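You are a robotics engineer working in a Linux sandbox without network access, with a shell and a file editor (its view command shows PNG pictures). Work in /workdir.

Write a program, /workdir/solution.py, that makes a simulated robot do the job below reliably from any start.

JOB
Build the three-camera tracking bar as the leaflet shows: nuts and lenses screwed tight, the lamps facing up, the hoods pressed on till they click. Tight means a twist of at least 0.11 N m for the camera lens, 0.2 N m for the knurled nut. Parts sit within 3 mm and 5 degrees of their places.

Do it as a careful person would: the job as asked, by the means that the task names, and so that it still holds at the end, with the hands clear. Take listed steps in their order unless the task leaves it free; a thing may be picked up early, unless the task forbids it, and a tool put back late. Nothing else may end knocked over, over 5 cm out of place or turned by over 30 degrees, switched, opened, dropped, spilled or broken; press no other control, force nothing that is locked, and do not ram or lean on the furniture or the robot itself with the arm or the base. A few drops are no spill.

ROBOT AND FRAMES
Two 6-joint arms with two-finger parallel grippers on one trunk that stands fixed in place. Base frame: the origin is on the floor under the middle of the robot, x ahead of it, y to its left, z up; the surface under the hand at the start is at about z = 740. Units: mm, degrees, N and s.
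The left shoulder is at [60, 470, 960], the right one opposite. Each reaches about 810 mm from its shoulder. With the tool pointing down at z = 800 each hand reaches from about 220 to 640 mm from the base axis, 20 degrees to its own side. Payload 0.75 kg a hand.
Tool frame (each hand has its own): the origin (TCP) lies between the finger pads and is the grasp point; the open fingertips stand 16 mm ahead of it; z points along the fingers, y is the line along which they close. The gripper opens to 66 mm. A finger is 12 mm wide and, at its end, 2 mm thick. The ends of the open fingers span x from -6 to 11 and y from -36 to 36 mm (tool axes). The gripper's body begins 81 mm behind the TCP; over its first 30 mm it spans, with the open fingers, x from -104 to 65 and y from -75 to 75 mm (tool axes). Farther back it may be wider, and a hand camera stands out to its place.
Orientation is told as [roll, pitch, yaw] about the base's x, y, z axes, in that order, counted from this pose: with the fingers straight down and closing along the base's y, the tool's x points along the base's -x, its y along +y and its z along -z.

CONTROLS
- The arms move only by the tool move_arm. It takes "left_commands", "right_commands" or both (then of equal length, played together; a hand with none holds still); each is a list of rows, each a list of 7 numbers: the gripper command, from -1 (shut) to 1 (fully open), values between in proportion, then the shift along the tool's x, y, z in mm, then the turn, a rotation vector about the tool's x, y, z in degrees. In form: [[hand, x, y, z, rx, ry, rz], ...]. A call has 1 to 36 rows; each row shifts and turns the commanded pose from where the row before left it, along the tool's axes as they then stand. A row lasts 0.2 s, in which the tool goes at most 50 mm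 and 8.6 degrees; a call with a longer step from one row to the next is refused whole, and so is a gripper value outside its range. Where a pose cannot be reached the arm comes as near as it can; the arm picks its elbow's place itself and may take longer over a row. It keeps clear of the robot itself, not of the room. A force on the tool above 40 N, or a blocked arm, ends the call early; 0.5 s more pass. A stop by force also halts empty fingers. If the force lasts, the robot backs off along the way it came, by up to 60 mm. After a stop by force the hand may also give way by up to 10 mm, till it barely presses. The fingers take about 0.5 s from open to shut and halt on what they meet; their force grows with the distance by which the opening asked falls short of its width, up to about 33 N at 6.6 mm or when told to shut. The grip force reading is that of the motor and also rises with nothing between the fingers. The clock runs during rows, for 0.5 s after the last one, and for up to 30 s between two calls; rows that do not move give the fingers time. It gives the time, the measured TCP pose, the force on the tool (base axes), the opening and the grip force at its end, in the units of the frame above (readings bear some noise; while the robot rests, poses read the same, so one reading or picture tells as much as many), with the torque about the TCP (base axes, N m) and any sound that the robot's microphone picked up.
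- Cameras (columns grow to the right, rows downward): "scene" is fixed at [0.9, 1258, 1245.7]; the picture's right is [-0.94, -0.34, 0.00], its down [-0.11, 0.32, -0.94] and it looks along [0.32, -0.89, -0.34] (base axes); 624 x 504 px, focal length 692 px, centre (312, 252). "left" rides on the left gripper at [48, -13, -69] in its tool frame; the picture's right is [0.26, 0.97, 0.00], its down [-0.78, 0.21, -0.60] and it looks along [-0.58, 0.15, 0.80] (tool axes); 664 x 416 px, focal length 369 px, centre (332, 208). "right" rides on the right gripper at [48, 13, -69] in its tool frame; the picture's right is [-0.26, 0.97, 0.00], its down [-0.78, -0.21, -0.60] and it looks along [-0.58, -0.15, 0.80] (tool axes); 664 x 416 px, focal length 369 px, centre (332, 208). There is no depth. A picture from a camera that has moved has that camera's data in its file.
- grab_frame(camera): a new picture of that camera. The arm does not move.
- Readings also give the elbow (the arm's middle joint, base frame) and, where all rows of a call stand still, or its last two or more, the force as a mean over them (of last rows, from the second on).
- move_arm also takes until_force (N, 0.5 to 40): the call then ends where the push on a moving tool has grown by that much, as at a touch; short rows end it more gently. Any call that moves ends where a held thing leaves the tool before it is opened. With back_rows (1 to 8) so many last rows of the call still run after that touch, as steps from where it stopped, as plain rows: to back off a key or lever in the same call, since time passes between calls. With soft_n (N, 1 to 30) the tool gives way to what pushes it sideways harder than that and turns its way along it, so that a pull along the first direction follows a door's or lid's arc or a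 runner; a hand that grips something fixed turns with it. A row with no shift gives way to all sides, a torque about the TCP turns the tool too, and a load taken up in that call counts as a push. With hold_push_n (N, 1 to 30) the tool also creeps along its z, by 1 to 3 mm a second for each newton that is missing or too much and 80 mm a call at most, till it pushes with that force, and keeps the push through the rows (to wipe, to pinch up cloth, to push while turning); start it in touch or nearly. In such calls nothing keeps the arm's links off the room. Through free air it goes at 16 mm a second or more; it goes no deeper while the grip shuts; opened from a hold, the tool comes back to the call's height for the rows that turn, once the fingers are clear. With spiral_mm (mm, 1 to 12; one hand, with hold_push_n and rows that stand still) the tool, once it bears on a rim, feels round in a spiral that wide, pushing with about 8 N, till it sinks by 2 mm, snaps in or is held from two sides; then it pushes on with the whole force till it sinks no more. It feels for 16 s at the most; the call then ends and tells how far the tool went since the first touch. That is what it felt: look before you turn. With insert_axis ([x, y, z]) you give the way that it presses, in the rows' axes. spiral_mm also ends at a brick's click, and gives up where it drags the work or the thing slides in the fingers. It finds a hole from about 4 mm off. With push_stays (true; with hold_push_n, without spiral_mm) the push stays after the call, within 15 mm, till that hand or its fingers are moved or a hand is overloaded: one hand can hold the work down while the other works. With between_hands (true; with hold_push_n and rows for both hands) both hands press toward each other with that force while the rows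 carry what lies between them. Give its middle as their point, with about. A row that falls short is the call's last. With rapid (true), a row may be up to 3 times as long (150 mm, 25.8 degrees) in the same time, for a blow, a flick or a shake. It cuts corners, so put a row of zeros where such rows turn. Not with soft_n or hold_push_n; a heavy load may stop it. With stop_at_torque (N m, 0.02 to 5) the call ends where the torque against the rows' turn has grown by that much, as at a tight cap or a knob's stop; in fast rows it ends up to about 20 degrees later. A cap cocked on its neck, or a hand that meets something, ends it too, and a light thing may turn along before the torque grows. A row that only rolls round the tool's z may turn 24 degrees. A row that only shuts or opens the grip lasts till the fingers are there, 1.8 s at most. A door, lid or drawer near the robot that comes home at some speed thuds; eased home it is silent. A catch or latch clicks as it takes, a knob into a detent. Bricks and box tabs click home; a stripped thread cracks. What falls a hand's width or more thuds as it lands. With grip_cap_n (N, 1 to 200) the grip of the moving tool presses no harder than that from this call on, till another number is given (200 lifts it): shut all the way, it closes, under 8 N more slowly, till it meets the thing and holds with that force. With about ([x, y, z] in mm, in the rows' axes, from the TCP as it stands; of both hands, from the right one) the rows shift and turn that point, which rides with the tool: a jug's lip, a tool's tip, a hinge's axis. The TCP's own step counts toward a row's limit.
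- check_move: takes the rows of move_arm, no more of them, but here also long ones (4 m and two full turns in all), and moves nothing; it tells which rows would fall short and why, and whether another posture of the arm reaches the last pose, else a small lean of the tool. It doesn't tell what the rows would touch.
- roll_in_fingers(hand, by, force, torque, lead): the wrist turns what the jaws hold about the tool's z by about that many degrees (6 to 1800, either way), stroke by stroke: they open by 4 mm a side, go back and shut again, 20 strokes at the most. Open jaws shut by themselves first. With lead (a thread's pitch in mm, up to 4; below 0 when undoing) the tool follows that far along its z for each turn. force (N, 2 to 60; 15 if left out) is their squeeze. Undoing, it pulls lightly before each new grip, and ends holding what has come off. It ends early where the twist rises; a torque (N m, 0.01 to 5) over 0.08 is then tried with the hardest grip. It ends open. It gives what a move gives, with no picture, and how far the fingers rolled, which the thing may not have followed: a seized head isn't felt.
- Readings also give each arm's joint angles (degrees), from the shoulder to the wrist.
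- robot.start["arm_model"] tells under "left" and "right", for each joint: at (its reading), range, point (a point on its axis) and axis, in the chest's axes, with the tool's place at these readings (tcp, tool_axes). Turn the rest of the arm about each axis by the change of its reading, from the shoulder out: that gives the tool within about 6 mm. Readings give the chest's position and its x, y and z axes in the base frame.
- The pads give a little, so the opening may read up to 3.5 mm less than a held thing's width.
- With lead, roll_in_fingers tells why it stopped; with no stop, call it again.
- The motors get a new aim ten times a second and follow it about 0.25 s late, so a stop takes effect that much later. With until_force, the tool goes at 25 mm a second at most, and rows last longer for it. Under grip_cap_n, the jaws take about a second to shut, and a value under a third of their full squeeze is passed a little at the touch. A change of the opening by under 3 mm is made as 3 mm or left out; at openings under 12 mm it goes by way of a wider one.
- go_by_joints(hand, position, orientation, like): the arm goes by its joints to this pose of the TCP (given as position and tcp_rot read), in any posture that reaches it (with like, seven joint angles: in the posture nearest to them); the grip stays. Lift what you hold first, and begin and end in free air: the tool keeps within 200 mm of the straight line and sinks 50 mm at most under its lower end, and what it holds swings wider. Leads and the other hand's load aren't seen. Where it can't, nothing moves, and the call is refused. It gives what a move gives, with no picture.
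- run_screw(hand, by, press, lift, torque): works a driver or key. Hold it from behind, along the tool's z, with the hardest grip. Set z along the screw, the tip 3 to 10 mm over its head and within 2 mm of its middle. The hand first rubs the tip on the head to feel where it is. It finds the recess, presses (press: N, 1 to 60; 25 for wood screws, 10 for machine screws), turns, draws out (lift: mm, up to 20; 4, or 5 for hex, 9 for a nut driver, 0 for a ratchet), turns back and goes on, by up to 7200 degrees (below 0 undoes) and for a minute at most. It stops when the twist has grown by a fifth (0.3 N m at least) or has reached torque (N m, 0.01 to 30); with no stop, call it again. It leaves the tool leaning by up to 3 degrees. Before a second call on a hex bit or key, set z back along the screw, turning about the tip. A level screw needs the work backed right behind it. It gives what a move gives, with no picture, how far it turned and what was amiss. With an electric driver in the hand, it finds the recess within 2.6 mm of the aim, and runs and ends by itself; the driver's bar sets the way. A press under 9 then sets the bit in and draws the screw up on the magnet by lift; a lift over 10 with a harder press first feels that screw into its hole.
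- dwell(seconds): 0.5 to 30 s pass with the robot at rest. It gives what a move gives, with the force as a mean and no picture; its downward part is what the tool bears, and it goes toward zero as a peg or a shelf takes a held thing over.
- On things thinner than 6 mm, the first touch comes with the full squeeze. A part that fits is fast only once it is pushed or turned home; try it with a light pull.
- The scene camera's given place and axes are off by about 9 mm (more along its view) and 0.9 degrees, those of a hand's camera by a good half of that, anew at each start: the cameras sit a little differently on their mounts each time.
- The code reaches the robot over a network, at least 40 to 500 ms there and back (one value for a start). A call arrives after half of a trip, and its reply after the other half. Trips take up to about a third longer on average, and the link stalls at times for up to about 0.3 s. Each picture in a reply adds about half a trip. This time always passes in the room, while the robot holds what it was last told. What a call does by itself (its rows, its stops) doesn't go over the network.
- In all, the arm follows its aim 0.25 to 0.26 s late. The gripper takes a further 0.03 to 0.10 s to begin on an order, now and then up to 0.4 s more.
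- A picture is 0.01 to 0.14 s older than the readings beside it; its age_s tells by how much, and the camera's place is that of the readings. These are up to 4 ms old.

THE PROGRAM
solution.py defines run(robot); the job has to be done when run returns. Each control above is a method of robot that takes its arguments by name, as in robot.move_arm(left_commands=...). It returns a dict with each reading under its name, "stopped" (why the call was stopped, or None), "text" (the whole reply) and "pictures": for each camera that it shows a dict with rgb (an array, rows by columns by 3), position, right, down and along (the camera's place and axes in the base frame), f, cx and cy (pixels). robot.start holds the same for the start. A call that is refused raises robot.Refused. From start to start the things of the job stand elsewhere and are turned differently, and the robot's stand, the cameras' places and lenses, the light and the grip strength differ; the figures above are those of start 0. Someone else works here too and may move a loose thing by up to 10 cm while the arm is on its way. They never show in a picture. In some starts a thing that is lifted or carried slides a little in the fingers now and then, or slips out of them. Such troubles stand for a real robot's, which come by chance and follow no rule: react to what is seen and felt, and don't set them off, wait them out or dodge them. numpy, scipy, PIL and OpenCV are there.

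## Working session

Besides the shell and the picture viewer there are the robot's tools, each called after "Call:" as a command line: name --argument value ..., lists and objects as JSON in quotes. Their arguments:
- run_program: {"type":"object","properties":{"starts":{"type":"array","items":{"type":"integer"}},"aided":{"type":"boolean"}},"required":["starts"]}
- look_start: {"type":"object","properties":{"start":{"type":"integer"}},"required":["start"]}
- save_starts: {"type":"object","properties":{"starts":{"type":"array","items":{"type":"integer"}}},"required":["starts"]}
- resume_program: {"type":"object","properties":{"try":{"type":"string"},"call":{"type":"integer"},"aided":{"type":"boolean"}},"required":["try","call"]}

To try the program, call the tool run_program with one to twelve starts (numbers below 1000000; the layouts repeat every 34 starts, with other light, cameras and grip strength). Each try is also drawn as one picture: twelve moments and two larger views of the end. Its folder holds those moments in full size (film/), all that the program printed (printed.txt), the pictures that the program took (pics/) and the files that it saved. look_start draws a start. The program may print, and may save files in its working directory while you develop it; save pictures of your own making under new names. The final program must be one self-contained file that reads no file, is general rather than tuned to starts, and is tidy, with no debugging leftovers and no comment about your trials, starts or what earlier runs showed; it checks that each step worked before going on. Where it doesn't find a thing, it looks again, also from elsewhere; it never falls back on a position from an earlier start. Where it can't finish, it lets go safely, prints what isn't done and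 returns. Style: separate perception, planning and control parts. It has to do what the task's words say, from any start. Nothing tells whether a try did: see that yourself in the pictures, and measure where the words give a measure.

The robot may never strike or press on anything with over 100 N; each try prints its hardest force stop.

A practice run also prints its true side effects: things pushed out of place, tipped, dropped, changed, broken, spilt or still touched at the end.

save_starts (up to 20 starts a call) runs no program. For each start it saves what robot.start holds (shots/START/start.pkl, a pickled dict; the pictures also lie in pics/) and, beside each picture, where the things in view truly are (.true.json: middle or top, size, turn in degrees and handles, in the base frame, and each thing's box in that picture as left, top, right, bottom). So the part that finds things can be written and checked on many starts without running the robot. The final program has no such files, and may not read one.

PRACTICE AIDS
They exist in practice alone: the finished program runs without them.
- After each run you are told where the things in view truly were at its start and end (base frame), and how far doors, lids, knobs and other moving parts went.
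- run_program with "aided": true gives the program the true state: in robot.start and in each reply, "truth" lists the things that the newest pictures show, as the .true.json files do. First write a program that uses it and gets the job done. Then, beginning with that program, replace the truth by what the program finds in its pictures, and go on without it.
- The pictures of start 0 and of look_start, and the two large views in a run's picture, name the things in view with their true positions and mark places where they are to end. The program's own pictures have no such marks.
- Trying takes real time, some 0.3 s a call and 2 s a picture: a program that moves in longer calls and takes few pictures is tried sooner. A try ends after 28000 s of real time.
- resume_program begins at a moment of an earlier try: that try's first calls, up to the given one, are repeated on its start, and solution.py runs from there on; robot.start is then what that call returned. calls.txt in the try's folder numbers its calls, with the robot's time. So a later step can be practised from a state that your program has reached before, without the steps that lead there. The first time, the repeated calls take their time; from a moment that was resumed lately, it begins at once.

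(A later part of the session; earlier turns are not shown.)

```bash
cd /workdir && cat src/g_plan.py
```

```text
from f_world import *
# ======================================================================================
# Planning: the leaflet's steps
# ======================================================================================


class Slot:
    """The place of one part on the bar.

    Heights are those of the part's foot over the chassis's: at approach it is clear of everything, at
    entry it meets its counterpart, at landing (or up to slack higher) it rests under a light push, and
    at seat it is home. Seen that low and no farther aside than leeway, it can only be in the slot.
    A part that has to be screwed or pressed home is gripped for it with the TCP at the height grip.
    A threaded one runs freely for so many turns, and then needs that twist.
    """

    def __init__(self, kind, x, approach, entry, landing, seat, slack=2.8, leeway=7.0, grip=None, turns=0.0, twist=0.0):
        self.kind, self.x, self.grip, self.turns, self.twist = kind, x, grip, turns, twist
        self.approach, self.entry, self.landing, self.seat = approach, entry, landing, seat
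        self.slack, self.leeway = slack, leeway
        self.filled = 0              # how often a part has been put in
        self.turned = 0.0            # how many turns a part has been screwed on

    def pose(self, bar, height=0.0):
        return bar.pose @ shift(self.x, 0, height)

    def tool(self, bar, held, rotation, height):
        """The tool's pose, turned about as given, that has the held part over the slot at this height."""
        goal, period = self.pose(bar, height), self.kind.period
        part = goal[:3, :3].T @ rotation @ held[:3, :3]
        part = turn_between(part[:, 2], Z) @ part
        if period:
            part = turn_about(Z, round(heading(part[:, 0]) / period) * period)
        return goal @ frame(part) @ inverse(held)

    def height_of(self, bar, part):
        return (inverse(self.pose(bar)) @ part.pose)[2, 3]

    def holds(self, bar, part):
        """Whether the part has gone in as far as a push takes it."""
        pose, period = inverse(self.pose(bar)) @ part.pose, self.kind.period
        askew = max(angle_between(pose[:3, 2], Z), abs(wrap(heading(pose[:3, 0]), period)) if period else 0)
        aside, high = np.linalg.norm(pose[:2, 3]), pose[2, 3] - self.landing
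        if part.kind is not self.kind:
            return False
        if self.turned:
            return aside < 25 and askew < 20
        return aside < self.leeway and askew < (1.2 if part.kind.long else 5) and high < self.slack

    def perches(self, bar, part):
        """Whether a ring has one side up on the cover's collar. That hardly shows, so a fourth try is let pass."""
        pose = inverse(self.pose(bar)) @ part.pose
        highest = pose[2, 3] + RING.width / 2 * np.linalg.norm(pose[:2, 2])
        return part.kind is RING and self.filled < 4 and highest > self.seat + 3.4


def leaflet():
    """The slots of each step, in the order of building."""
    return [[Slot(CAMERA, x, 40, 19.7, 11, 11) for x in STATIONS],
            [Slot(COVER, 0, 78, 30, 11, 11)],
            [Slot(NUT, x, 80, 60, 51, 44, slack=4.5, grip=67.5, turns=6.0, twist=0.2) for x in STUDS],
            [Slot(LENS, x, 68, 48, 44, 41, leeway=4.5, grip=69, turns=2.9, twist=0.11) for x in STATIONS],
            [Slot(RING, x, 95, 75, 45, 44, slack=4) for x in STATIONS],
            [Slot(HOOD, x, 92, 54, 46, 44, grip=75) for x in STATIONS]]


# ======================================================================================
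# Planning: grasps, places, routes and views
# ======================================================================================

FULL_OPENING = 66.0
PAD_MIDDLE = 3.5                     # along the tool's x
MAX_STRETCH = 585.0                  # of the arm, from shoulder to wrist
BACK, BACK_SLOPE = 690.0, 0.4        # the leaflet and its carton stand behind this, leaning back
TRUNK = Box((364, 1400), 0, 820)     # the robot keeps its hands out of this
STAND_OFF = 45.0                     # how far the hand stays back to look at a thing
FRONT = 362.0                        # from here on, if not before, the table bears a part
UPRIGHT_SPAN = 581.0                 # how far from the shoulder the hand can stand upright over the bar
LEANS = (0, 10, 20, 30, 40, 50)
RIGHTING_LEANS = (-40, -30, -20, 0, 20, 45)

# What the long things are dragged by: measures for the fingers, and the pose at the +x end.
POCKET = Kind("pocket", 0, None, None, 41.7, 19.7, 12.5, period=180), frame(turn_about(Z, 90), (160, 0, 0))
WEB = Kind("web", 0, None, None, 30.5, 42, 24, period=180), frame(turn_about(Z, 90), (190, 0, 0))
COVER_END = Kind("cover end", 0, None, None, 57.8, 44, 24, period=180), shift(x=190)


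def finger_spheres(opening):
    """Spheres (x, y, z, radius) in the tool frame that stand for the fingers."""
    tips, roots = FINGER_HULLS[0].reshape(2, 4, 3)
    rings = [tips + part * (roots - tips) for part in (0, 0.1, 0.2, 0.35, 0.5, 0.7, 1)]
    points = np.vstack(rings + [(ring + np.roll(ring, 1, 0))[1::2] / 2 for ring in rings] + [FINGER_HULLS[1]])
    points = np.vstack([(points + opening / 2 * Y) * (1, side, 1) for side in (-1, 1)])
    return np.c_[points, np.zeros(len(points))]


def hand_spheres(arm, opening):
    body = itertools.product(np.linspace(-96, 57, 9), np.linspace(-67, 67, 8), (-89, -125), (12,))
    camera = np.r_[carry(arm.calibration.mount, -8 * Z), 20]
    return np.vstack([finger_spheres(opening), list(body), camera, (0, 0, -170, 60), (0, 0, -230, 60)])


def part_spheres(part, held):
    points = part.shape.points[::2]
    return np.c_[carry(held, points), np.zeros(len(points))]


def view_pose(arm, target, distance, yaw, lean):
    """The tool's pose from which the hand camera sees the target between the fingers."""
    rotation = hand_axes(yaw, lean)
    way = rotation @ unit((-0.33, 0.08 * arm.sign, 0.94))
    return frame(rotation, target - distance * way - rotation @ arm.calibration.mount[:3, 3])


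def rest_pose(arm):
    return frame(hand_axes(0), (330, 450 * arm.sign, 930))


def bearing(arm, place):
    return heading(place - arm.chain.shoulder)


def span(arm, places):
    return np.linalg.norm(places[..., :2] - arm.chain.shoulder[:2], axis=-1)


def strain(arm, tool):
    """A cost for poses near the end of the arm's reach, or with the wrist turned far round."""
    away = abs(wrap(heading(tool[:3, 1]) - 90 - bearing(arm, tool[:3, 3])))
    return 0.5 * max(0.0, arm.chain.stretch(tool) - 555) + 0.05 * away


class Grasp:
    """A way to take a thing by a handle (a small part is its own). held is the thing's pose in the tool frame.

    With twist, the fingers meet it askew by that angle, which is good enough for dragging it.
    """

    def __init__(self, arm, thing, handle, yaw, lean, twist=0.0):
        self.arm, self.thing, self.lean, self.twist, self.width = arm, thing, lean, twist, handle.kind.width
        self.opening = FULL_OPENING if twist else min(FULL_OPENING, self.width + 15)
        rotation, kind = hand_axes(yaw + twist, lean), handle.kind
        height, self.tip = kind.height, kind.tip
        if (handle.lying or handle.askew) and not kind.long:
            height = 2 * (handle.middle[2] - kind.shape.lowest(handle.levelled()))
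            self.tip = max(3.5, height / 2 - 10)
        position = handle.middle - rotation @ (PAD_MIDDLE, 0, 17.2 - min(9, (height - self.tip) / 2))
        position[2] = handle.middle[2] - height / 2 + self.tip - (FINGER_HULLS[0][:2] @ rotation.T)[:, 2].min()
        self.origin, self.planned = thing.at(thing.levelled()), frame(rotation, position)
        if handle.askew and kind.long:
            self.planned = frame(handle.fall.T, handle.middle) @ moved(self.planned, -handle.middle)
        self.held = inverse(self.planned) @ self.origin.pose
        self.cost = 0.6 * abs(lean) + 2 * abs(twist) + strain(arm, self.planned)

    def tool(self):
        """The tool's pose for the thing as last seen."""
        return self.thing.levelled() @ inverse(self.held)

    def held_from(self, tool):
        """The thing's pose in the tool frame once the fingers have closed on it at this pose."""
        return shift(y=(inverse(self.tool()) @ tool)[1, 3]) @ inverse(tool) @ self.thing.levelled()


class Move:
    """A grasp, and the tool's pose at the end: the thing is carried there, perhaps into a slot, or dragged."""

    def __init__(self, grasp, tool, slot=None, drags=False):
        self.grasp, self.tool, self.slot, self.drags = grasp, tool, slot, drags


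def resting_tool(part, held, rotation, spot):
    """The tool's pose, turned as given, that has the held part over the spot, and it or the fingers on the table."""
    pose = frame(rotation) @ held
    lowest = min(part.shape.lowest(pose), (FINGER_HULLS[0][:2] @ rotation[2]).min() - 1.5)
    return frame(rotation, (*(spot - part.at(pose).middle)[:2], TABLE - lowest))


class Planner:
    """Chooses how to take things, where to put them, and the ways between. It moves nothing."""

    def __init__(self, world, arms):
        self.world, self.arms = world, arms
        self.views, self.failed, self.used_spots = [], [], []

    # Room and reach

    @property
    def front(self):
        return min(FRONT, self.world.nearest_x)

    def room(self, tool, spheres, but=None, back=BACK):
        """The least gap between the spheres and everything around. Finger tips may come near the table."""
        points, radii = carry(tool, spheres[:, :3]), spheres[:, 3]
        heights, back = points[:, 2] - TABLE, max(back, tool[0, 3] + 35)
        gaps = [heights + 8 * (radii == 0), (back + BACK_SLOPE * heights - points[:, 0]) * 0.93, TRUNK.distance(points)]
        gaps += [thing.distance(points) for thing in self.world.things
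                 if (but is None or thing is not but.original) and thing.distance(tool[None, :3, 3])[0] < 260]
        return (np.min(gaps, axis=0) - radii).min()

    def possible(self, arm, tool, spheres, but=None, margin=4.0):
        before = tool @ shift(z=-STAND_OFF)
        return (arm.chain.stretch(tool) <= MAX_STRETCH and arm.chain.stretch(before) <= MAX_STRETCH + 10
                and self.room(tool, spheres, but) >= margin and all(arm.posture(pose) is not None for pose in (tool, before)))

    def lifted(self, arm, tool, spheres, height):
        """The pose above this one that has all spheres that high, drawn in if the arm is too short for it."""
        lowest = (carry(tool, spheres[:, :3])[:, 2] - spheres[:, 3]).min()
        tool = moved(tool, max(0.0, TABLE + height - lowest) * Z)
        return moved(tool, -max(0.0, arm.chain.stretch(tool) - MAX_STRETCH - 10) * level(bearing(arm, tool[:3, 3])))

    def route(self, arm, goal, joints, spheres, but=None):
        """The lowest free way to a goal, as postures: over the start, perhaps a detour, and over the goal."""
        options, back = [], max(arm.pose[0, 3], goal[0, 3]) + 35
        for detour in ([], [arm.posture(rest_pose(arm))]):
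            for height in (100, 130) if self.world.missing() else (50, 75, 100, 130):
                postures = [arm.joints_for(self.lifted(arm, arm.pose, spheres, height), arm.joints), *detour,
                            arm.joints_for(self.lifted(arm, goal, spheres, height), joints)]
                room = np.inf
                for a, b in zip(postures, postures[1:]):
                    weighted = np.abs(b - a) @ (600, 600, 400, 250, 250, 130)
                    for posture in np.linspace(a, b, 2 + int(weighted / 25)):
                        tool = arm.calibration.tool(posture)
                        lowest = carry(tool, spheres[:, :3])[:, 2].min() - TABLE
                        room = min(room, lowest, self.room(tool, spheres, but, max(BACK, back)))
                if room > 17:
                    return postures
                options.append((room, postures))
        return max(options, key=lambda option: option[0])[1]

    # Grasps

    def grasps(self, part, leans=LEANS, twists=(0,), arms=None, facing=None):
        """The best free grasp for each arm and lean, cheapest first; with facing, of those that face about that way."""
        if part.kind.period:
            across = part.pose[:3, 1:2].T if part.kind.long else part.pose[:3, :2].T
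            yaws = [heading(axis) + side for axis in across if abs(axis[2]) < 0.6 for side in (-90, 90)]
        elif part.lying or part.askew:
            yaws = heading(part.pose[:3, 2]) + np.array([0, 180])
        else:
            yaws, twists = range(0, 360, 15), (0,)
        found = []
        for arm, lean in itertools.product(arms or self.arms, leans):
            if span(arm, part.middle) < MAX_STRETCH + 10 + WRIST_TO_TCP * np.sin(np.radians(abs(lean))):
                found += self.first_free([Grasp(arm, part, part, yaw, lean, twist) for twist in twists
                                          for yaw in yaws if facing is None or abs(wrap(yaw - facing)) < 60])
        return sorted(found, key=lambda grasp: grasp.cost)

    def doubt(self, grasp):
        """A cost for grasps like those that have failed lately."""
        return 30 * sum(old.arm is grasp.arm and old.thing.kind is grasp.thing.kind
                        and np.abs(step_of(inverse(old.planned) @ grasp.planned) / np.repeat([60, 0.16], 3)).max() < 1
                        for old in self.failed)

    def first_free(self, grasps):
        for grasp in grasps:
            grasp.cost += self.doubt(grasp)
        for margin in (9.0, 4.0, 1.5):
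            for grasp in sorted(grasps, key=lambda grasp: grasp.cost):
                if self.possible(grasp.arm, grasp.planned, hand_spheres(grasp.arm, grasp.opening), grasp.thing, margin):
                    grasp.cost += 3 * (9 - margin)
                    return [grasp]
        return []

    # Moves of one part

    def fitting(self, part, slot):
        """Takes an upright part, or the cover if it is only propped up, straight to its slot."""
        bar, propped = self.world.bar, part.kind.long and part.askew and part.tilt < 45
        if not (part.upright or propped):
            return None
        for grasp in self.grasps(part, LEANS[2:] if propped else LEANS[2:4] if part.kind.long else LEANS[:3]):
            arm, spheres = grasp.arm, hand_spheres(grasp.arm, grasp.opening)
            yaws = [-90 * arm.sign] if part.kind.long else range(-180, 180, part.kind.period or 15)
            tools = [slot.tool(bar, grasp.held, hand_axes(yaw, grasp.lean), slot.landing) for yaw in yaws]
            for tool in sorted(tools, key=lambda tool: strain(arm, tool) + 0.1 * abs(wrap(heading(tool[:3, 1]) - 90))):
                if (self.possible(arm, tool, spheres[spheres[:, 2] < 8], part, 3.0)
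                        and arm.chain.stretch(moved(tool, (slot.approach - slot.landing) * Z)) < MAX_STRETCH + 10):
                    return Move(grasp, tool, slot)
        return None

    def righting_ways(self, part):
        """To stand a part up, the hand leans one way to take it and the other way to set it down.

        What is left of the tilt falls away on the table. A part that is upside down is first laid on its side.
        """
        wanted, spare, ways = 90 if part.tilt > 110 else part.tilt, (0 if part.tilt > 110 else part.tilt / 6), []
        for before, after in () if part.upright else itertools.permutations(RIGHTING_LEANS, 2):
            miss = abs(wanted - spare - abs(after - before))
            facing = heading(part.pose[:3, 2]) + 180 * (before > after) if part.askew or part.lying else None
            for grasp in self.grasps(part, (before,), facing=facing) if miss < 12 else ():
                grasp.cost += 2.0 * miss - 0.6 * abs(before) + 20 * (before > 30)
                ways.append((grasp, after))
        return ways

    def moving(self, part, server, **wishes):
        """Sets a part down elsewhere: upright if that can be done, else resting as it does now."""
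        return (self.best_move(part, self.righting_ways(part), server, **wishes)
                or self.best_move(part, [(grasp, grasp.lean) for grasp in self.grasps(part)], server, **wishes)
                or self.pulling(part))

    def pulling(self, part):
        """Drags a part that can't be taken squarely a little way toward the arm."""
        for grasp in self.grasps(part, twists=(-40, -28, -15, 15, 28, 40, 90)):
            for length, away in itertools.product((60, 40, 25), (0, 30, -30, 60, -60)):
                goal = moved(grasp.origin.pose, -length * level(bearing(grasp.arm, part.middle) + away))
                if self.can_drag(grasp, goal) and all(self.is_free(twin, 6) for twin in self.sweep(part, goal)[1:]):
                    return Move(grasp, goal @ inverse(grasp.held), drags=True)
        return None

    def best_move(self, part, ways, server, then=None, keep_off=(), aside=False):
        """The cheapest of the ways (a grasp and the lean at the end) to a free spot that suits the arm server.

        then tells whether the part would stand well there; aside prefers spots away from the middle.
        """
        spots = np.array([(x, y, TABLE + 8) for x in np.arange(self.front, 620, 15)
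                          for y in range(-460, 461, 20)])
        others = [thing for thing in self.world.things if thing is not part.original] + list(keep_off)
        gaps = np.min([thing.distance(spots) for thing in others], axis=0) - part.radius
        reach = span(server, spots)
        ways_gone = np.linalg.norm(spots - part.middle, axis=1)
        costs = (1.2 * np.maximum(0, 45 - gaps) + 0.6 * np.maximum(0, reach - 550) + 0.3 * np.maximum(0, 330 - reach)
                 + 0.04 * ways_gone + 0.4 * np.maximum(0, self.front + 50 - spots[:, 0])
                 + 0.3 * aside * np.maximum(0, 320 - np.abs(spots[:, 1]))
                 + 25 * sum(np.linalg.norm((spots - used)[:, :2], axis=1) < 45 for used in self.used_spots[:-1]))
        options = []
        for grasp, lean in ways:
            near = span(grasp.arm, spots) < MAX_STRETCH - 5 + WRIST_TO_TCP * np.sin(np.radians(abs(lean)))
            cost = costs + grasp.cost + 0.4 * np.maximum(0, span(grasp.arm, spots) - 3.3 * abs(lean) - 555)
            options += [(cost[i], grasp, lean, spots[i]) for i in np.flatnonzero(near & (gaps > 8) & (ways_gone > 60 * aside))]
        fallback = None
        for _, grasp, lean, spot in sorted(options, key=lambda option: option[0])[:120]:
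            for tool in itertools.islice(self.set_downs(grasp, lean, spot), 2 if part.upright else 9):
                result = part.at(part.at(tool @ grasp.held).settled())
                if (then is None or then(result)) if result.upright else self.righting_ways(result):
                    return Move(grasp, tool)
                if fallback is None and (result.tilt < part.tilt - 30 or np.linalg.norm(spot - part.middle) > 60):
                    fallback = Move(grasp, tool)
        return fallback

    def set_downs(self, grasp, lean, spot):
        arm, spheres = grasp.arm, hand_spheres(grasp.arm, grasp.opening)
        tools = [resting_tool(grasp.thing, grasp.held, hand_axes(yaw, lean), spot) for yaw in range(0, 360, 20)]
        for tool in sorted(tools, key=lambda tool: strain(arm, tool)):
            if self.possible(arm, tool, spheres, grasp.thing, 8.0):
                yield tool

    def stowing(self, grasp, held):
        """The tool's pose that puts a held part back down, as near as may be to where it came from."""
        part, origin = grasp.thing, grasp.origin
        spots = origin.middle + np.array([(x, y, 0) for x in range(-120, 121, 20) for y in range(-200, 201, 20)])
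        spheres = hand_spheres(grasp.arm, grasp.opening)
        for spot in sorted(spots, key=lambda spot: np.linalg.norm(spot - origin.middle)):
            tool = resting_tool(part, held, origin.pose[:3, :3] @ grasp.held[:3, :3].T, spot)
            if (spot[0] > self.front - 5 and self.is_free(part.at(tool @ held), 12)
                    and self.possible(grasp.arm, tool, spheres, part)):
                return tool
        return origin.pose @ inverse(held)

    def is_free(self, part, margin):
        points = carry(part.pose, part.shape.points)
        return all(thing.distance(points).min() > margin for thing in self.world.things if thing is not part.original)

    def server(self, slot):
        """The arm that can stand upright over a slot."""
        return min(self.arms, key=lambda arm: span(arm, slot.pose(self.world.bar)[:3, 3]))

    def fetching(self, slots):
        """The next move toward filling one of the slots: what has fallen on the bar first, then the hardest slot."""
        world, kind = self.world, slots[0].kind
        move = self.clearing([part for part in world.strays if part.kind not in (kind, COVER)], [world.bar])
        if move or kind is COVER:
            return move or self.fetching_cover(world.loose(COVER)[0], slots[0])
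        parts = [part for part in world.strays if part.kind is kind][:1]
        if parts:
            slot = min(slots, key=lambda slot: parts[0].distance(slot.pose(world.bar)[None, :3, 3]))
        else:
            parts = world.loose(kind)
            slot = max(slots, key=lambda slot: abs(slot.x) / 100 + min(span(self.server(slot), part.middle) for part in parts))
        parts.sort(key=lambda part: span(self.server(slot), part.middle))
        for part in parts:
            move = self.fitting(part, slot)
            if move:
                return move
        for part in parts:
            move = self.moving(part, self.server(slot), then=lambda result: self.fitting(result, slot))
            if move:
                return move
        return self.clearing(self.neighbours(parts[0]), parts[:1]) or self.making_room(parts[0])

    def fetching_cover(self, cover, slot):
        """Fits the cover, or drags it to where that can be done, unless it has fallen over or hangs on the bar."""
        move = self.fitting(cover, slot)
        if move is None and cover.tilt < 45 and cover.shape.lowest(cover.pose) < TABLE + 7:
            move = self.dragging(cover, self.cover_goal(cover, slot))
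        return move

    def making_room(self, part):
        """Drags the bar away from a part that lies too close to it."""
        bar = self.world.bar
        end, side, _ = np.sign(carry(inverse(bar.pose), part.middle))
        goal = bar.pose @ frame(turn_about(Z, -3 * side * end), -35 * side * Y)
        return self.dragging(bar, goal) if bar.distance(part.middle[None]) < 50 else None

    def neighbours(self, thing):
        gaps = {part: thing.distance(part.middle[None])[0] for part in self.world.parts
                if not part.kind.long and part is not thing}
        return [part for part in sorted(gaps, key=gaps.get) if gaps[part] < 120]

    def clearing(self, parts, keep_off):
        """A move that takes one of these parts away from those things."""
        for part in parts:
            move = self.moving(part, self.arms[0 if part.middle[1] > 0 else 1], keep_off=keep_off, aside=True)
            if move:
                return move
        return None

    # Dragging the long things

    def sweep(self, thing, goal):
        """The thing at poses along its straight way to the goal."""
        count = 2 + int(np.linalg.norm(goal[:3, 3] - thing.pose[:3, 3]) / 25)
        return [thing.at(between(thing.pose, goal, part)) for part in np.linspace(0, 1, count)]

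    def in_the_way(self, thing, goal):
        sweep, found = self.sweep(thing, goal), []
        for part in self.world.parts:
            gaps = [twin.distance(part.footprint)[0] - part.radius for twin in sweep]
            if not part.kind.long and min(gaps) < min(14, gaps[0] - 1):
                found.append(part)
        return found

    def bar_goal(self):
        """Where the bar has to go, or None if it may stay.

        One arm or the other must stand upright over each slot, and parts pass from arm to arm in front of it.
        """
        def suits(pose, spare):
            places = carry(pose, np.outer(STATIONS + STUDS, X))
            return (np.min([span(arm, places) for arm in self.arms], axis=0).max() < UPRIGHT_SPAN - spare
                    and pose[0, 3] > self.front + 65 + spare and abs(pose[0, 0]) < 0.15)

        bar = self.world.bar
        if suits(bar.pose, -6 if self.world.fitted else 0):
            return None
        goals = [on_table(x, y, 90 * np.sign(bar.pose[1, 0])) for x in range(377, 440, 10) for y in (-120, -40, 40, 120)]
        return min((goal for goal in goals if suits(goal, 8)), key=lambda goal: self.effort(bar, goal))

    def effort(self, thing, goal):
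        return np.linalg.norm(goal[:3, 3] - thing.pose[:3, 3]) + 150 * len(self.in_the_way(thing, goal))

    def cover_goal(self, cover, slot):
        """The nearest place on its own side of the bar from which the cover can be fitted."""
        bar_x = self.world.bar.pose[0, 3]
        goals = [on_table(bar_x + x, y, 90 * np.sign(cover.pose[1, 0])) for y in range(-240, 241, 20)
                 for x in (range(90, 171, 20) if cover.middle[0] > bar_x else [-85])]
        goals = [goal for goal in goals if min(span(arm, goal[:3, 3]) for arm in self.arms) < MAX_STRETCH + 50]
        goals.sort(key=lambda goal: self.effort(cover, goal))
        return next((goal for goal in goals if self.fitting(cover.at(goal), slot)), goals[0])

    def can_drag(self, grasp, goal):
        spheres = hand_spheres(grasp.arm, grasp.opening)
        return all(self.possible(grasp.arm, twin.pose @ inverse(grasp.held), spheres, grasp.thing)
                   for twin in self.sweep(grasp.thing, goal))

    def dragging(self, thing, goal):
        """Clears the way of a long thing, or if it is clear, drags it all or half of the way.

        It swings round as it is dragged, so it is taken by the end that has farther to go.
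        """
        blockers = self.in_the_way(thing, goal)
        kind, offset = WEB if thing.kind is COVER else COVER_END if self.world.fitted_count(COVER) else POCKET
        grasps = []
        for end, arm, facing, lean in itertools.product((0, 180), self.arms, (0, 180), LEANS):
            handle, there = (pose @ frame(turn_about(Z, end)) @ offset for pose in (thing.levelled(), goal))
            grasps.append(Grasp(arm, thing, Thing(kind, handle), heading(handle[:3, 0]) + facing, lean))
            grasps[-1].cost += self.doubt(grasps[-1]) - 3 * np.linalg.norm((there - handle)[:2, 3])
        for share in () if blockers else (1.0, 0.5):
            end = between(thing.pose, moved(goal, (thing.pose[2, 3] - TABLE) * Z), share)
            for grasp in sorted(grasps, key=lambda grasp: grasp.cost):
                if self.can_drag(grasp, end):
                    return Move(grasp, end @ inverse(grasp.held), drags=True)
        return self.clearing(blockers or self.neighbours(thing), self.sweep(thing, goal))

    # Views

    def calibration_view(self, arm, middle, number):
        """One of a few unlike views of the chassis, leaning out as far as it takes to reach it."""
        aside, distance, yaw, lean = ((60, 380, -10, 5), (90, 230, -45, 0), (130, 200, 15, 0), (110, 300, -20, -15),
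                                      (40, 400, -50, 30))[number]
        for extra in range(0, 45, 3):
            tool = view_pose(arm, middle + arm.sign * (aside + extra) * Y, distance, arm.sign * yaw, lean + extra)
            if self.possible(arm, tool, hand_spheres(arm, FULL_OPENING), margin=20):
                return tool
        return None

    def watching_view(self, arm):
        """A view of the arm's own half of the bar, out of the way of the other hand over its middle."""
        target = self.world.bar.pose[:3, 3] + (0, 90 * arm.sign, 35)
        for yaw, lean in itertools.product((40, 25, 55), (20, 30, 10)):
            tool = view_pose(arm, target, 230, -arm.sign * yaw, lean)
            if self.possible(arm, tool, hand_spheres(arm, FULL_OPENING), margin=15):
                break
        return tool

    def list_views(self, arm, picture):
        """Lists where this arm can look from and which cells it then sees, given one of its pictures."""
        for x, y, away, lean in itertools.product((320, 430, 540, 660), (-30, 120, 270, 410, 540), (-30, 30), (-15, 5, 25)):
            target = np.array([x, arm.sign * y, TABLE + 10])
            tool = view_pose(arm, target, 300, bearing(arm, target) + away, lean)
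            if tool[0, 3] < 560 and arm.chain.stretch(tool) < MAX_STRETCH and arm.posture(tool) is not None:
                self.views.append((arm, tool, self.world.in_view(picture, tool @ arm.calibration.mount)))

    def best_view(self, weights):
        """The arm and pose that show most of the cells that weigh most. A view just taken counts less."""
        def worth(view):
            arm, tool, cells = view
            way = np.linalg.norm(tool[:3, 3] - arm.pose[:3, 3])
            return weights[cells].sum() * (0.3 if way < 30 else 1 / (1 + way / 2000))
        return max((view for view in self.views if not view[0].load), key=worth)[:2]
```

```bash
cd /workdir && cat src/d_parts.py src/e_finding.py
```

```text
from c_vision import *
# ======================================================================================
# Perception: the parts' looks and measures (mm; a part's origin is the middle of its foot)
# ======================================================================================

STATIONS = (-160.0, 0.0, 160.0)          # pockets, along the chassis
STUDS = (-80.0, 80.0)
BOARDS = (-116.0, -44.0, 44.0, 116.0)    # green circuit boards


def chassis_shape():
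    shape = Shape((RED, 1))
    shape.solid(Box((420.6, 68.6), 3.3, 11))
    shape.solid(Box((420.6, 68.6), 3.3, 15.3), Box((411, 58.8), -1, 99))
    shape.rectangle((420.6, 68.6), 15.3, slope=-1, gap=4)
    shape.rectangle((420.6, 68.6), 3.3, slope=1, gap=4)
    for x in STATIONS:
        shape.solid(Box(41.7, 11, 18.1, (x, 0)), Box(34.2, -1, 99, (x, 0)))
        shape.solid(Box(41.7, 11, 19.7, (x, 0)), Box(37.3, -1, 99, (x, 0)))
        shape.rectangle(41.7, 19.7, (RED, -1), (x, 0), outline=None)
        shape.rectangle(34.2, 18.1, (RED, 1), (x, 0))
    for x in BOARDS:
        shape.rectangle((32.1, 24.3), 11.6, (GREEN, 1), (x, 0))
    for x in STUDS:
        shape.solid(Cylinder(14, 11, 40.5, (x, 0)))
        shape.solid(Cylinder(8, 11, 59, (x, 0)))
        shape.barrel(8, 46, 58, (LIGHT, 1, FAINT), (x, 0), outline=None)
    return shape


def cover_shape():
    shape, opening = Shape((GLASS, 1), play=0.7), (LIGHT, 1, FAINT)
    shape.solid(Box((410, 57.9), 0, 32.8), Box((404, 51.9), -1, 99))
    shape.solid(Box((410, 57.9), 29.8, 32.8), *[Cylinder(31.8, -1, 99, (x, 0)) for x in STATIONS])
    shape.rectangle((410, 57.9), 32.8, (ANY, 1, FAINT), slope=-1, gap=4)
    shape.rectangle((410, 57.9), 0, slope=1, gap=4)
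    shape.uprights((410, 57.9), 0, 32.8)
    for x in STATIONS:
        shape.solid(Cylinder(46.3, 32.8, 35.4, (x, 0)), Cylinder(44.4, 0, 99, (x, 0)))
        shape.circle(31.8, 32.8, opening, (x, 0), outline=opening, only=NEAR)
        shape.circle(31.8, 29.8, opening, (x, 0), outline=opening, only=FAR)
        for z in (29.8, 32.8):
            shape.circle(31.8, z, None, (x, 0), outline=(LIGHT, -1), hole=True, only=UNDER)
        shape.circle(46.3, 32.8, (LIGHT, -1, FAINT), (x, 0), only=NEAR)
        shape.circle(44.4, 35.4, (LIGHT, -1, FAINT), (x, 0), outline=None, only=FAR)
    return shape


def camera_shape():
    shape = Shape((ANY, 1))
    for size in ((33.6, 29.4), (29.4, 33.6)):
        shape.solid(Box(size, 0, 28.2))
        shape.uprights(size, 1.5, 27.5, (ANY, 1, FAINT), only=SHALLOW)
    shape.solid(Box(31.6, 0, 29.4))
    shape.solid(Cylinder(19.8, 0, 35.8))
    shape.rectangle(33.6, 28.2, (ANY, 1), corner=3, slope=-1)
    shape.rectangle(33.6, 0.2, corner=3, slope=1)
    shape.rectangle(33.6, 0.2, (ANY, 1), corner=3, slope=1, outline=None, only=SHALLOW)
    shape.circle(12.9, 37, (GLASS, 1), only=STEEP)
    shape.circle(19.8, 35.8, (ANY, 1), count=24, only=FAR)
    shape.circle(18, 35.9, slope=-1, count=24, only=SHALLOW)
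    shape.barrel(19.8, 30.5, 35.5, count=5)
    return shape


def nut_shape():
    shape = Shape((ANY, 1))
    shape.solid(Cylinder(27, 5.8, 15.6))
    shape.circle(27, 15.6, (ANY, 1), slope=-1)
    shape.circle(27, 5.8, slope=1)
    shape.circle(8.4, 16, (LIGHT, -1), count=20)
    shape.barrel(27, 6.8, 14.6, count=5)
    shape.solid(Cylinder(18, 0, 5.8))
    shape.circle(18, 0, (ANY, 1, FAINT), slope=1, outline=(ANY, 1, FAINT), count=28)
    shape.circle(8.4, 0, (LIGHT, -1), count=20)
    return shape


def lens_shape():
    shape, foot = Shape((BLACK, 1)), (BLACK, 1, FAINT)
    shape.solid(Cylinder(27.2, 0.4, 33.9))
    shape.circle(27.2, 0.4, slope=1, outline=foot, only=STEEP)
    shape.circle(27.2, 0.4, slope=1, only=SHALLOW)
    shape.circle(26.4, 33.9, slope=-1)
    shape.barrel(27.2, 1, 12.7, outline=foot)
    shape.barrel(28.3, 17, 31)
    shape.circle(27.7, 13.9, (LIGHT, 1), slope=100, outline=None)
    shape.circle(27.7, 15.5, (LIGHT, 1), slope=-100, outline=None)
    shape.circle(20.9, 34.3, (BLUE, 1), only=STEEP)
    return shape


def tube_shape(cue, outer, inner, height):
    shape = Shape((cue, 1))
    shape.solid(Cylinder(outer, 0, height), Cylinder(inner, -1, 99))
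    shape.circle(outer, height, slope=-1, count=60)
    shape.circle(outer + 0.3, 0, slope=1, count=60)
    shape.barrel(outer, 0, height)
    shape.circle(inner, height, (cue, 1, FAINT), count=48, hole=True)
    shape.circle(inner + 0.8, 0, slope=1, count=48, hole=True)
    return shape


def fingers_shape(opening):
    """The finger tips' outline in the tool frame."""
    shape = Shape((LIGHT, -1))
    for side in (-1, 1):
        far, near = (np.array([x, side * opening / 2, 17.2]) for x in (-0.8, 9.1))
        outer = near + side * 2.17 * Y
        shape.line(far + 0.7 * X, near - 0.7 * X, (0, side, -1), (LIGHT, -1), gap=0.7)
        shape.line(far - Z / 2, far + 40 * np.array([-0.362, side * 0.1, -1]), (1, side, 0), (LIGHT, -1), gap=1.5)
        shape.line(outer - Z / 2, outer + 30 * np.array([0.195, side * 0.428, -1]), (-1, -side * 0.2, -0.3),
                   (LIGHT, -1), gap=1.5)
    return shape


FINGER_HULLS = (np.array([(-0.8, 0, 17.2), (9.1, 0, 17.2), (9.1, 2.2, 17.2), (-0.8, 2.2, 17.2),
                          (-22.5, 6, -43), (20.8, 4, -43), (20.8, 28, -43), (-22.5, 28, -43)]),
                np.array([(x, y, z) for x, z in ((20, -36), (28.5, -47), (28.5, -60), (-20, -60), (-20, -36))
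                          for y in (5, 32)]))
HAND_HULL = np.array(list(itertools.product((-104, 75), (-75, 75), (-55, -300))))


def finger_hulls(tool, opening):
    return [carry(tool, (hull + opening / 2 * Y) * (1, side, 1)) for side in (-1, 1) for hull in FINGER_HULLS]


def red(picture):
    return picture.tints[RED] > 0.12


def green(picture):
    return grown(picture.tints[GREEN] > 0.045, 1)


def slate(picture):
    return (picture.tints[BLUE] > 0.045) & (picture.light < 0.55)


def black(picture):
    return (picture.light < 0.42) & (np.abs(picture.tints).max(0) < 0.07)


def silver(picture):
    return (cv2.GaussianBlur(picture.tints[BLUE], (0, 0), 1) > 0.018) & (picture.light > 0.45)


def bare(picture):
    return (cv2.GaussianBlur(picture.tints[BLUE], (0, 0), 1) < 0.014) & (np.abs(picture.tints).max(0) < 0.05)


class Kind:
    """A kind of part.

    width is what the fingers close on, with their tips at the height tip over its foot. It looks the
    same after a turn by period (0: it is round). It is first sought resting with one of the tilts.
    """

    def __init__(self, name, count, shape, colour, width, height, tip, period=0, tilts=(0,)):
        self.name, self.count, self.shape, self.colour = name, count, shape, colour
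        self.width, self.height, self.tip, self.period, self.tilts = width, height, tip, period, tilts
        self.long = period == 180

    def resting(self, place, rotation, floor=TABLE):
        """The pose of such a part, turned like this, that touches the floor with its middle over this place."""
        pose = frame(rotation) @ shift(z=-self.height / 2)
        return moved(pose, (*place[:2], floor - self.shape.lowest(pose)))

    def flipped(self, pose):
        """A pose with top and foot exchanged."""
        return pose @ frame(turn_about(Y, 180), self.height * Z)

    def attitudes(self, tilts):
        """Rotations that sample the ways in which it can have these tilts."""
        return [turn_about(Z, yaw) @ turn_about(Y, tilt) for tilt in tilts
                for yaw in (range(0, 360, 45) if tilt % 180 else range(0, max(self.period, 1), 30))]


CHASSIS = Kind("chassis", 1, chassis_shape(), red, 68.6, 15, 12.5, period=180)
COVER = Kind("cover", 1, cover_shape(), slate, 57.8, 33, 11, period=180)
CAMERA = Kind("camera", 3, camera_shape(), silver, 33.6, 37, 14, period=90)
NUT = Kind("nut", 2, nut_shape(), silver, 26.5, 16, 3)
LENS = Kind("lens", 3, lens_shape(), black, 27.2, 34, 15, tilts=(0, 90, 180))
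RING = Kind("lamp ring", 3, tube_shape(GREEN, 42.6, 29.5, 10.1), green, 42.6, 10.1, 4, tilts=(0, 180))
HOOD = Kind("hood", 3, tube_shape(RED, 54.6, 47.2, 34.8), red, 54.6, 34.8, 14)
SMALL_KINDS = (HOOD, RING, LENS, CAMERA, NUT)
from b_kinematics import *
from d_parts import *
# ======================================================================================
# Perception: finding things in a picture
# ======================================================================================

GOOD_SUPPORT = 0.66
CLOSE = 180.0            # from this near, a picture tells a part's top from its foot
HOLES_SEEN = 45.0        # a fit of the cover with this much lengthwise support has found its holes


def on_table(x, y, yaw):
    return frame(turn_about(Z, yaw), (x, y, TABLE))


def blobs(mask, least=12):
    """Middle, area and mask of each connected patch."""
    count, labels, stats, middles = cv2.connectedComponentsWithStats(mask.astype(np.uint8))
    return [(middles[i], stats[i, cv2.CC_STAT_AREA], labels == i) for i in range(1, count)
            if stats[i, cv2.CC_STAT_AREA] >= least]


def outline(picture, shape, pose, margin=0):
    """The pixels that a shape covers, holes included."""
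    return picture.covered([carry(pose, body.corners()) for body, _ in shape.solids], margin)


def sight(picture, shape, guess, doubt, axes=np.eye(3), slide=0.0, hidden_by=(), reaches=(8, 5, 3, 3)):
    """Fits a shape near a pose; guess and result are in the base frame, doubt is along axes, slide in mm."""
    back, own = inverse(picture.pose), np.kron(np.eye(2), guess[:3, :3].T @ axes)
    distance = max(shape.distance(inverse(back @ guess)[None, :3, 3])[0], 60)
    reaches = [round(reach * max(1, 110 / distance)) for reach in reaches]
    fit = fit_shape(picture, shape, back @ guess, own @ doubt @ own.T, int(slide * picture.f / distance), reaches,
                    [(other, back @ pose) for other, pose in hidden_by])
    fit.pose, fit.distance = picture.pose @ fit.pose, distance
    return fit


def lamps(picture, pose):
    """1 if a ring at this pose shows lamps on its top, -1 if it lacks them, 0 if its top is not in view.

    From afar they may not show, and are taken to be there.
    """
    points = carry(pose, [18 * level(angle) + 10.5 * Z for angle in range(0, 360, 3)])
    pixels = picture.pixels_of(points).clip(-9, 9999)
    pixels, to_eye = pixels[picture.usable(pixels)], picture.pose[:3, 3] - pose[:3, 3]
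    if len(pixels) < 50 or angle_between(to_eye, pose[:3, 2]) > 72:
        return 0
    light = picture.sample(pixels[None])[0, :, LIGHT]
    peaks = light - ndimage.grey_opening(light, 9, mode="wrap")
    return 1 if np.mean(peaks > 0.15 * np.percentile(light, 25)) > 0.2 or np.linalg.norm(to_eye) > CLOSE + 20 else -1


def merit(picture, kind, fit):
    """For choosing between fits of a part."""
    if kind.long:
        return fit.support * max(30, 10 + fit.lengthwise)
    return fit.support * fit.count ** 0.25 * (1 + 0.2 * lamps(picture, fit.pose) if kind is RING else 1)


def patches(picture, kind, mask, floor):
    """The pixel, place and mask of each patch that is about as large as a part of this kind on that floor."""
    for middle, area, patch in blobs(mask, 40):
        place = picture.on_plane(middle, floor + kind.height * (0.85 if kind.colour is silver else 0.5))
        distance = np.linalg.norm(place - picture.pose[:3, 3])
        if over_table(place) and distance < 520 and 0.2 < area * (distance / picture.f / kind.width) ** 2 < 3.5:
            yield middle, place, patch


def stands_out(picture, kind, fit, patch, wanted):
    """Whether a fit covers its patch and has bare table around it."""
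    inside = outline(picture, kind.shape, fit.pose, 2)
    around = grown(inside, 10) & ~inside & wanted
    return inside[patch].mean() > 0.7 and bare(picture)[around].sum() >= 0.6 * around.sum()


def find_small(picture, kind, wanted, hidden_by):
    """Fits a part of this kind, resting on the table as such parts do, to each patch of its colour."""
    for _, place, patch in patches(picture, kind, kind.colour(picture) & wanted, TABLE):
        fit = max((sight(picture, kind.shape, kind.resting(place, rotation), spread((8, 8, 2), (0.4, 0.4, 25)),
                         slide=14, hidden_by=hidden_by) for rotation in kind.attitudes(kind.tilts)),
                  key=lambda fit: merit(picture, kind, fit) * min(fit.share, 0.7))
        if fit.support > GOOD_SUPPORT and fit.share > 0.6 and stands_out(picture, kind, fit, patch, wanted):
            yield fit


def tumbled_fits(picture, kind, pixel, floor, hidden_by):
    """Fits of a part that shows at this pixel and touches that floor, from all attitudes."""
    for rotation in kind.attitudes((0, 45, 90) if kind is HOOD else (0, 45, 90, 135, 180)):
        rise = carry(kind.resting(Z, rotation, floor), kind.height / 2 * Z)[2]
        yield sight(picture, kind.shape, kind.resting(picture.on_plane(pixel, rise), rotation, floor),
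                    spread((8, 8, 5), (15, 15, 25)), slide=12, hidden_by=hidden_by, reaches=(10, 8, 5, 3, 3))


def long_fits(picture, shape, colour, height, wanted, hidden_by, resting=np.eye(4), propped=False):
    """Fits of the cover or the bar to long patches of its colour at that height. One end must be in view."""
    length = np.ptp(shape.points[:, 0])
    doubt = spread((12, 12, 10), (3, 10, 6)) if propped else spread((12, 12, 2), (0.4, 0.4, 6))
    for _, _, patch in blobs(colour(picture) & wanted, 1500):
        points = picture.on_plane(np.argwhere(patch)[::5, ::-1], TABLE + height)
        middle, sides, angle = cv2.minAreaRect(np.float32(points[:, :2]))
        pose = on_table(*middle, 90 + wrap(angle + 90 * (sides[1] > sides[0]) - 90, 180))
        for end in (-1, 1) if over_table(points).mean() > 0.8 and 130 < max(sides) < length + 90 else ():
            fit = sight(picture, shape, pose @ shift(x=end * (length - max(sides)) / 2) @ resting, doubt,
                        slide=20, hidden_by=hidden_by, reaches=(12, 8, 5, 3, 3))
            if fit.share > 0.4 and sum(fit.ends) > 5 + len(fit.ends) / 2:
                yield fit


def find_long(picture, shape, colour, height, wanted, hidden_by):
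    """Finds the cover or the bar standing on the table."""
    fits = [fit for fit in long_fits(picture, shape, colour, height, wanted, hidden_by) if fit.support > 0.82]
    return max(fits, key=lambda fit: fit.support ** 3 * fit.share, default=None)


def find_fallen_cover(picture, wanted, hidden_by):
    """Finds the cover on any of its long sides, or propped on the bar. Only its holes tell these apart."""
    fits = []
    for roll, height in ((0, 16.5), (180, 19), (90, 29), (-90, 29), (20, 27), (-20, 27), (24, 43), (-24, 43)):
        resting, propped = frame(turn_about(X, roll), height * Z) @ shift(z=-COVER.height / 2), roll % 90 > 0
        fits += [fit for fit in long_fits(picture, COVER.shape, slate, height + 5, wanted, hidden_by, resting, propped)
                 if not propped or angle_between(fit.pose[:3, 2], Z) > 9]
    return max((fit for fit in fits if fit.support > 0.75 and fit.lengthwise > HOLES_SEEN),
               key=lambda fit: merit(picture, COVER, fit), default=None)


def find_chassis(picture):
    """Fits the bare chassis from pairs of its green boards; needs only a rough camera pose."""
    eye, fits = picture.pose[:3, 3], []
    boards = [picture.on_plane(middle, TABLE + 11.6)
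              for middle, _, patch in blobs((picture.tints[GREEN] > 0.08) & picture.free, 40)
              if red(picture)[grown(patch, 5) & ~patch].mean() > 0.2]
    for a, b in itertools.combinations(sorted(boards, key=lambda point: point[1]), 2):
        for first, second in zip(BOARDS, BOARDS[1:]):
            scale = (second - first) / np.linalg.norm(b - a)
            if 0.8 < scale < 1.25:
                guess = frame(turn_about(Z, heading(b - a)), eye + scale * (a - eye)) @ shift(-first, 0, -11.6)
                fits.append(fit_shape(picture, CHASSIS.shape, inverse(picture.pose) @ guess,
                                      spread(15, 5), reaches=(14, 9, 5, 3, 3)))
    fits = [fit for fit in fits if fit.support > 0.75 and fit.count > 150]
    return max(fits, key=lambda fit: fit.support ** 3 * fit.count, default=None)


def find_fingers(picture, mount, opening):
    """Fits the finger tips, which tells how the camera really sits on the hand."""
    picture = copy.copy(picture)
    picture.free = np.ones_like(picture.free)
    doubt = adjoint(mount) @ spread((4, 4, 8), 0.3) @ adjoint(mount).T
    fit = fit_shape(picture, fingers_shape(opening), inverse(mount), doubt, reaches=(60, 40, 25, 12, 6, 3, 3))
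    return fit if fit.support > 0.8 else None


def misfit(fit, pose, noise):
    """How far a pose in the camera's frame is from a fit, in standard deviations."""
    covariance = np.linalg.inv(4 * fit.information + 1e-6 * np.eye(6)) + noise
    return np.linalg.solve(np.linalg.cholesky(covariance), step_of(inverse(fit.pose) @ pose))


class Calibration:
    """What an arm's readings leave out: each joint's offset and the camera's true place on the hand."""

    def __init__(self, chain, given_mount):
        self.chain, self.given_mount = chain, given_mount
        self.finger_fits, self.sightings = [], []
        self.set(np.zeros(12))

    DOUBT = np.r_[np.radians([1.2, 0.8, 0.8, 3, 1.5, 4]), 4, 4, 8, np.radians([0.35] * 3)]

    def set(self, values):
        self.values, self.offsets, self.mount = values, values[:6], self.given_mount @ nudge(values[6:])

    def tool(self, joints):
        return self.chain.pose(joints + self.offsets)

    def misfits(self, places):
        """All misfits of this arm's pictures, with the chassis at these places."""
        found = [self.values / self.DOUBT]
        found += [misfit(fit, inverse(self.mount), spread(0.3, 0.1)) for fit in self.finger_fits]
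        for joints, fit, place in self.sightings:
            lever = adjoint(inverse(self.mount @ fit.pose))
            seen = inverse(self.tool(joints) @ self.mount) @ places[place]
            found.append(misfit(fit, seen, lever @ spread(0.7, 0.25) @ lever.T))
        return np.concatenate(found)


def calibrate(calibrations):
    """Adjusts the arms' calibrations together, so that all their views of the chassis agree."""
    starts = {}
    for calibration in calibrations:
        for joints, fit, place in calibration.sightings:
            pose = calibration.tool(joints) @ calibration.mount @ fit.pose
            starts[place] = (*pose[:2, 3], heading(pose[:3, 0]))
    scale = np.r_[np.tile(Calibration.DOUBT, len(calibrations)), np.ones(3 * len(starts))]

    def misfits(values):
        own, shared = np.split(values * scale, [12 * len(calibrations)])
        places = {place: on_table(*value) for place, value in zip(starts, shared.reshape(-1, 3))}
        for calibration, value in zip(calibrations, own.reshape(-1, 12)):
            calibration.set(value)
        return np.concatenate([calibration.misfits(places) for calibration in calibrations])

    values = np.concatenate([calibration.values for calibration in calibrations] + list(starts.values())) / scale
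    return misfits(optimize.least_squares(misfits, values, loss="soft_l1", f_scale=2.0, max_nfev=20).x)
```

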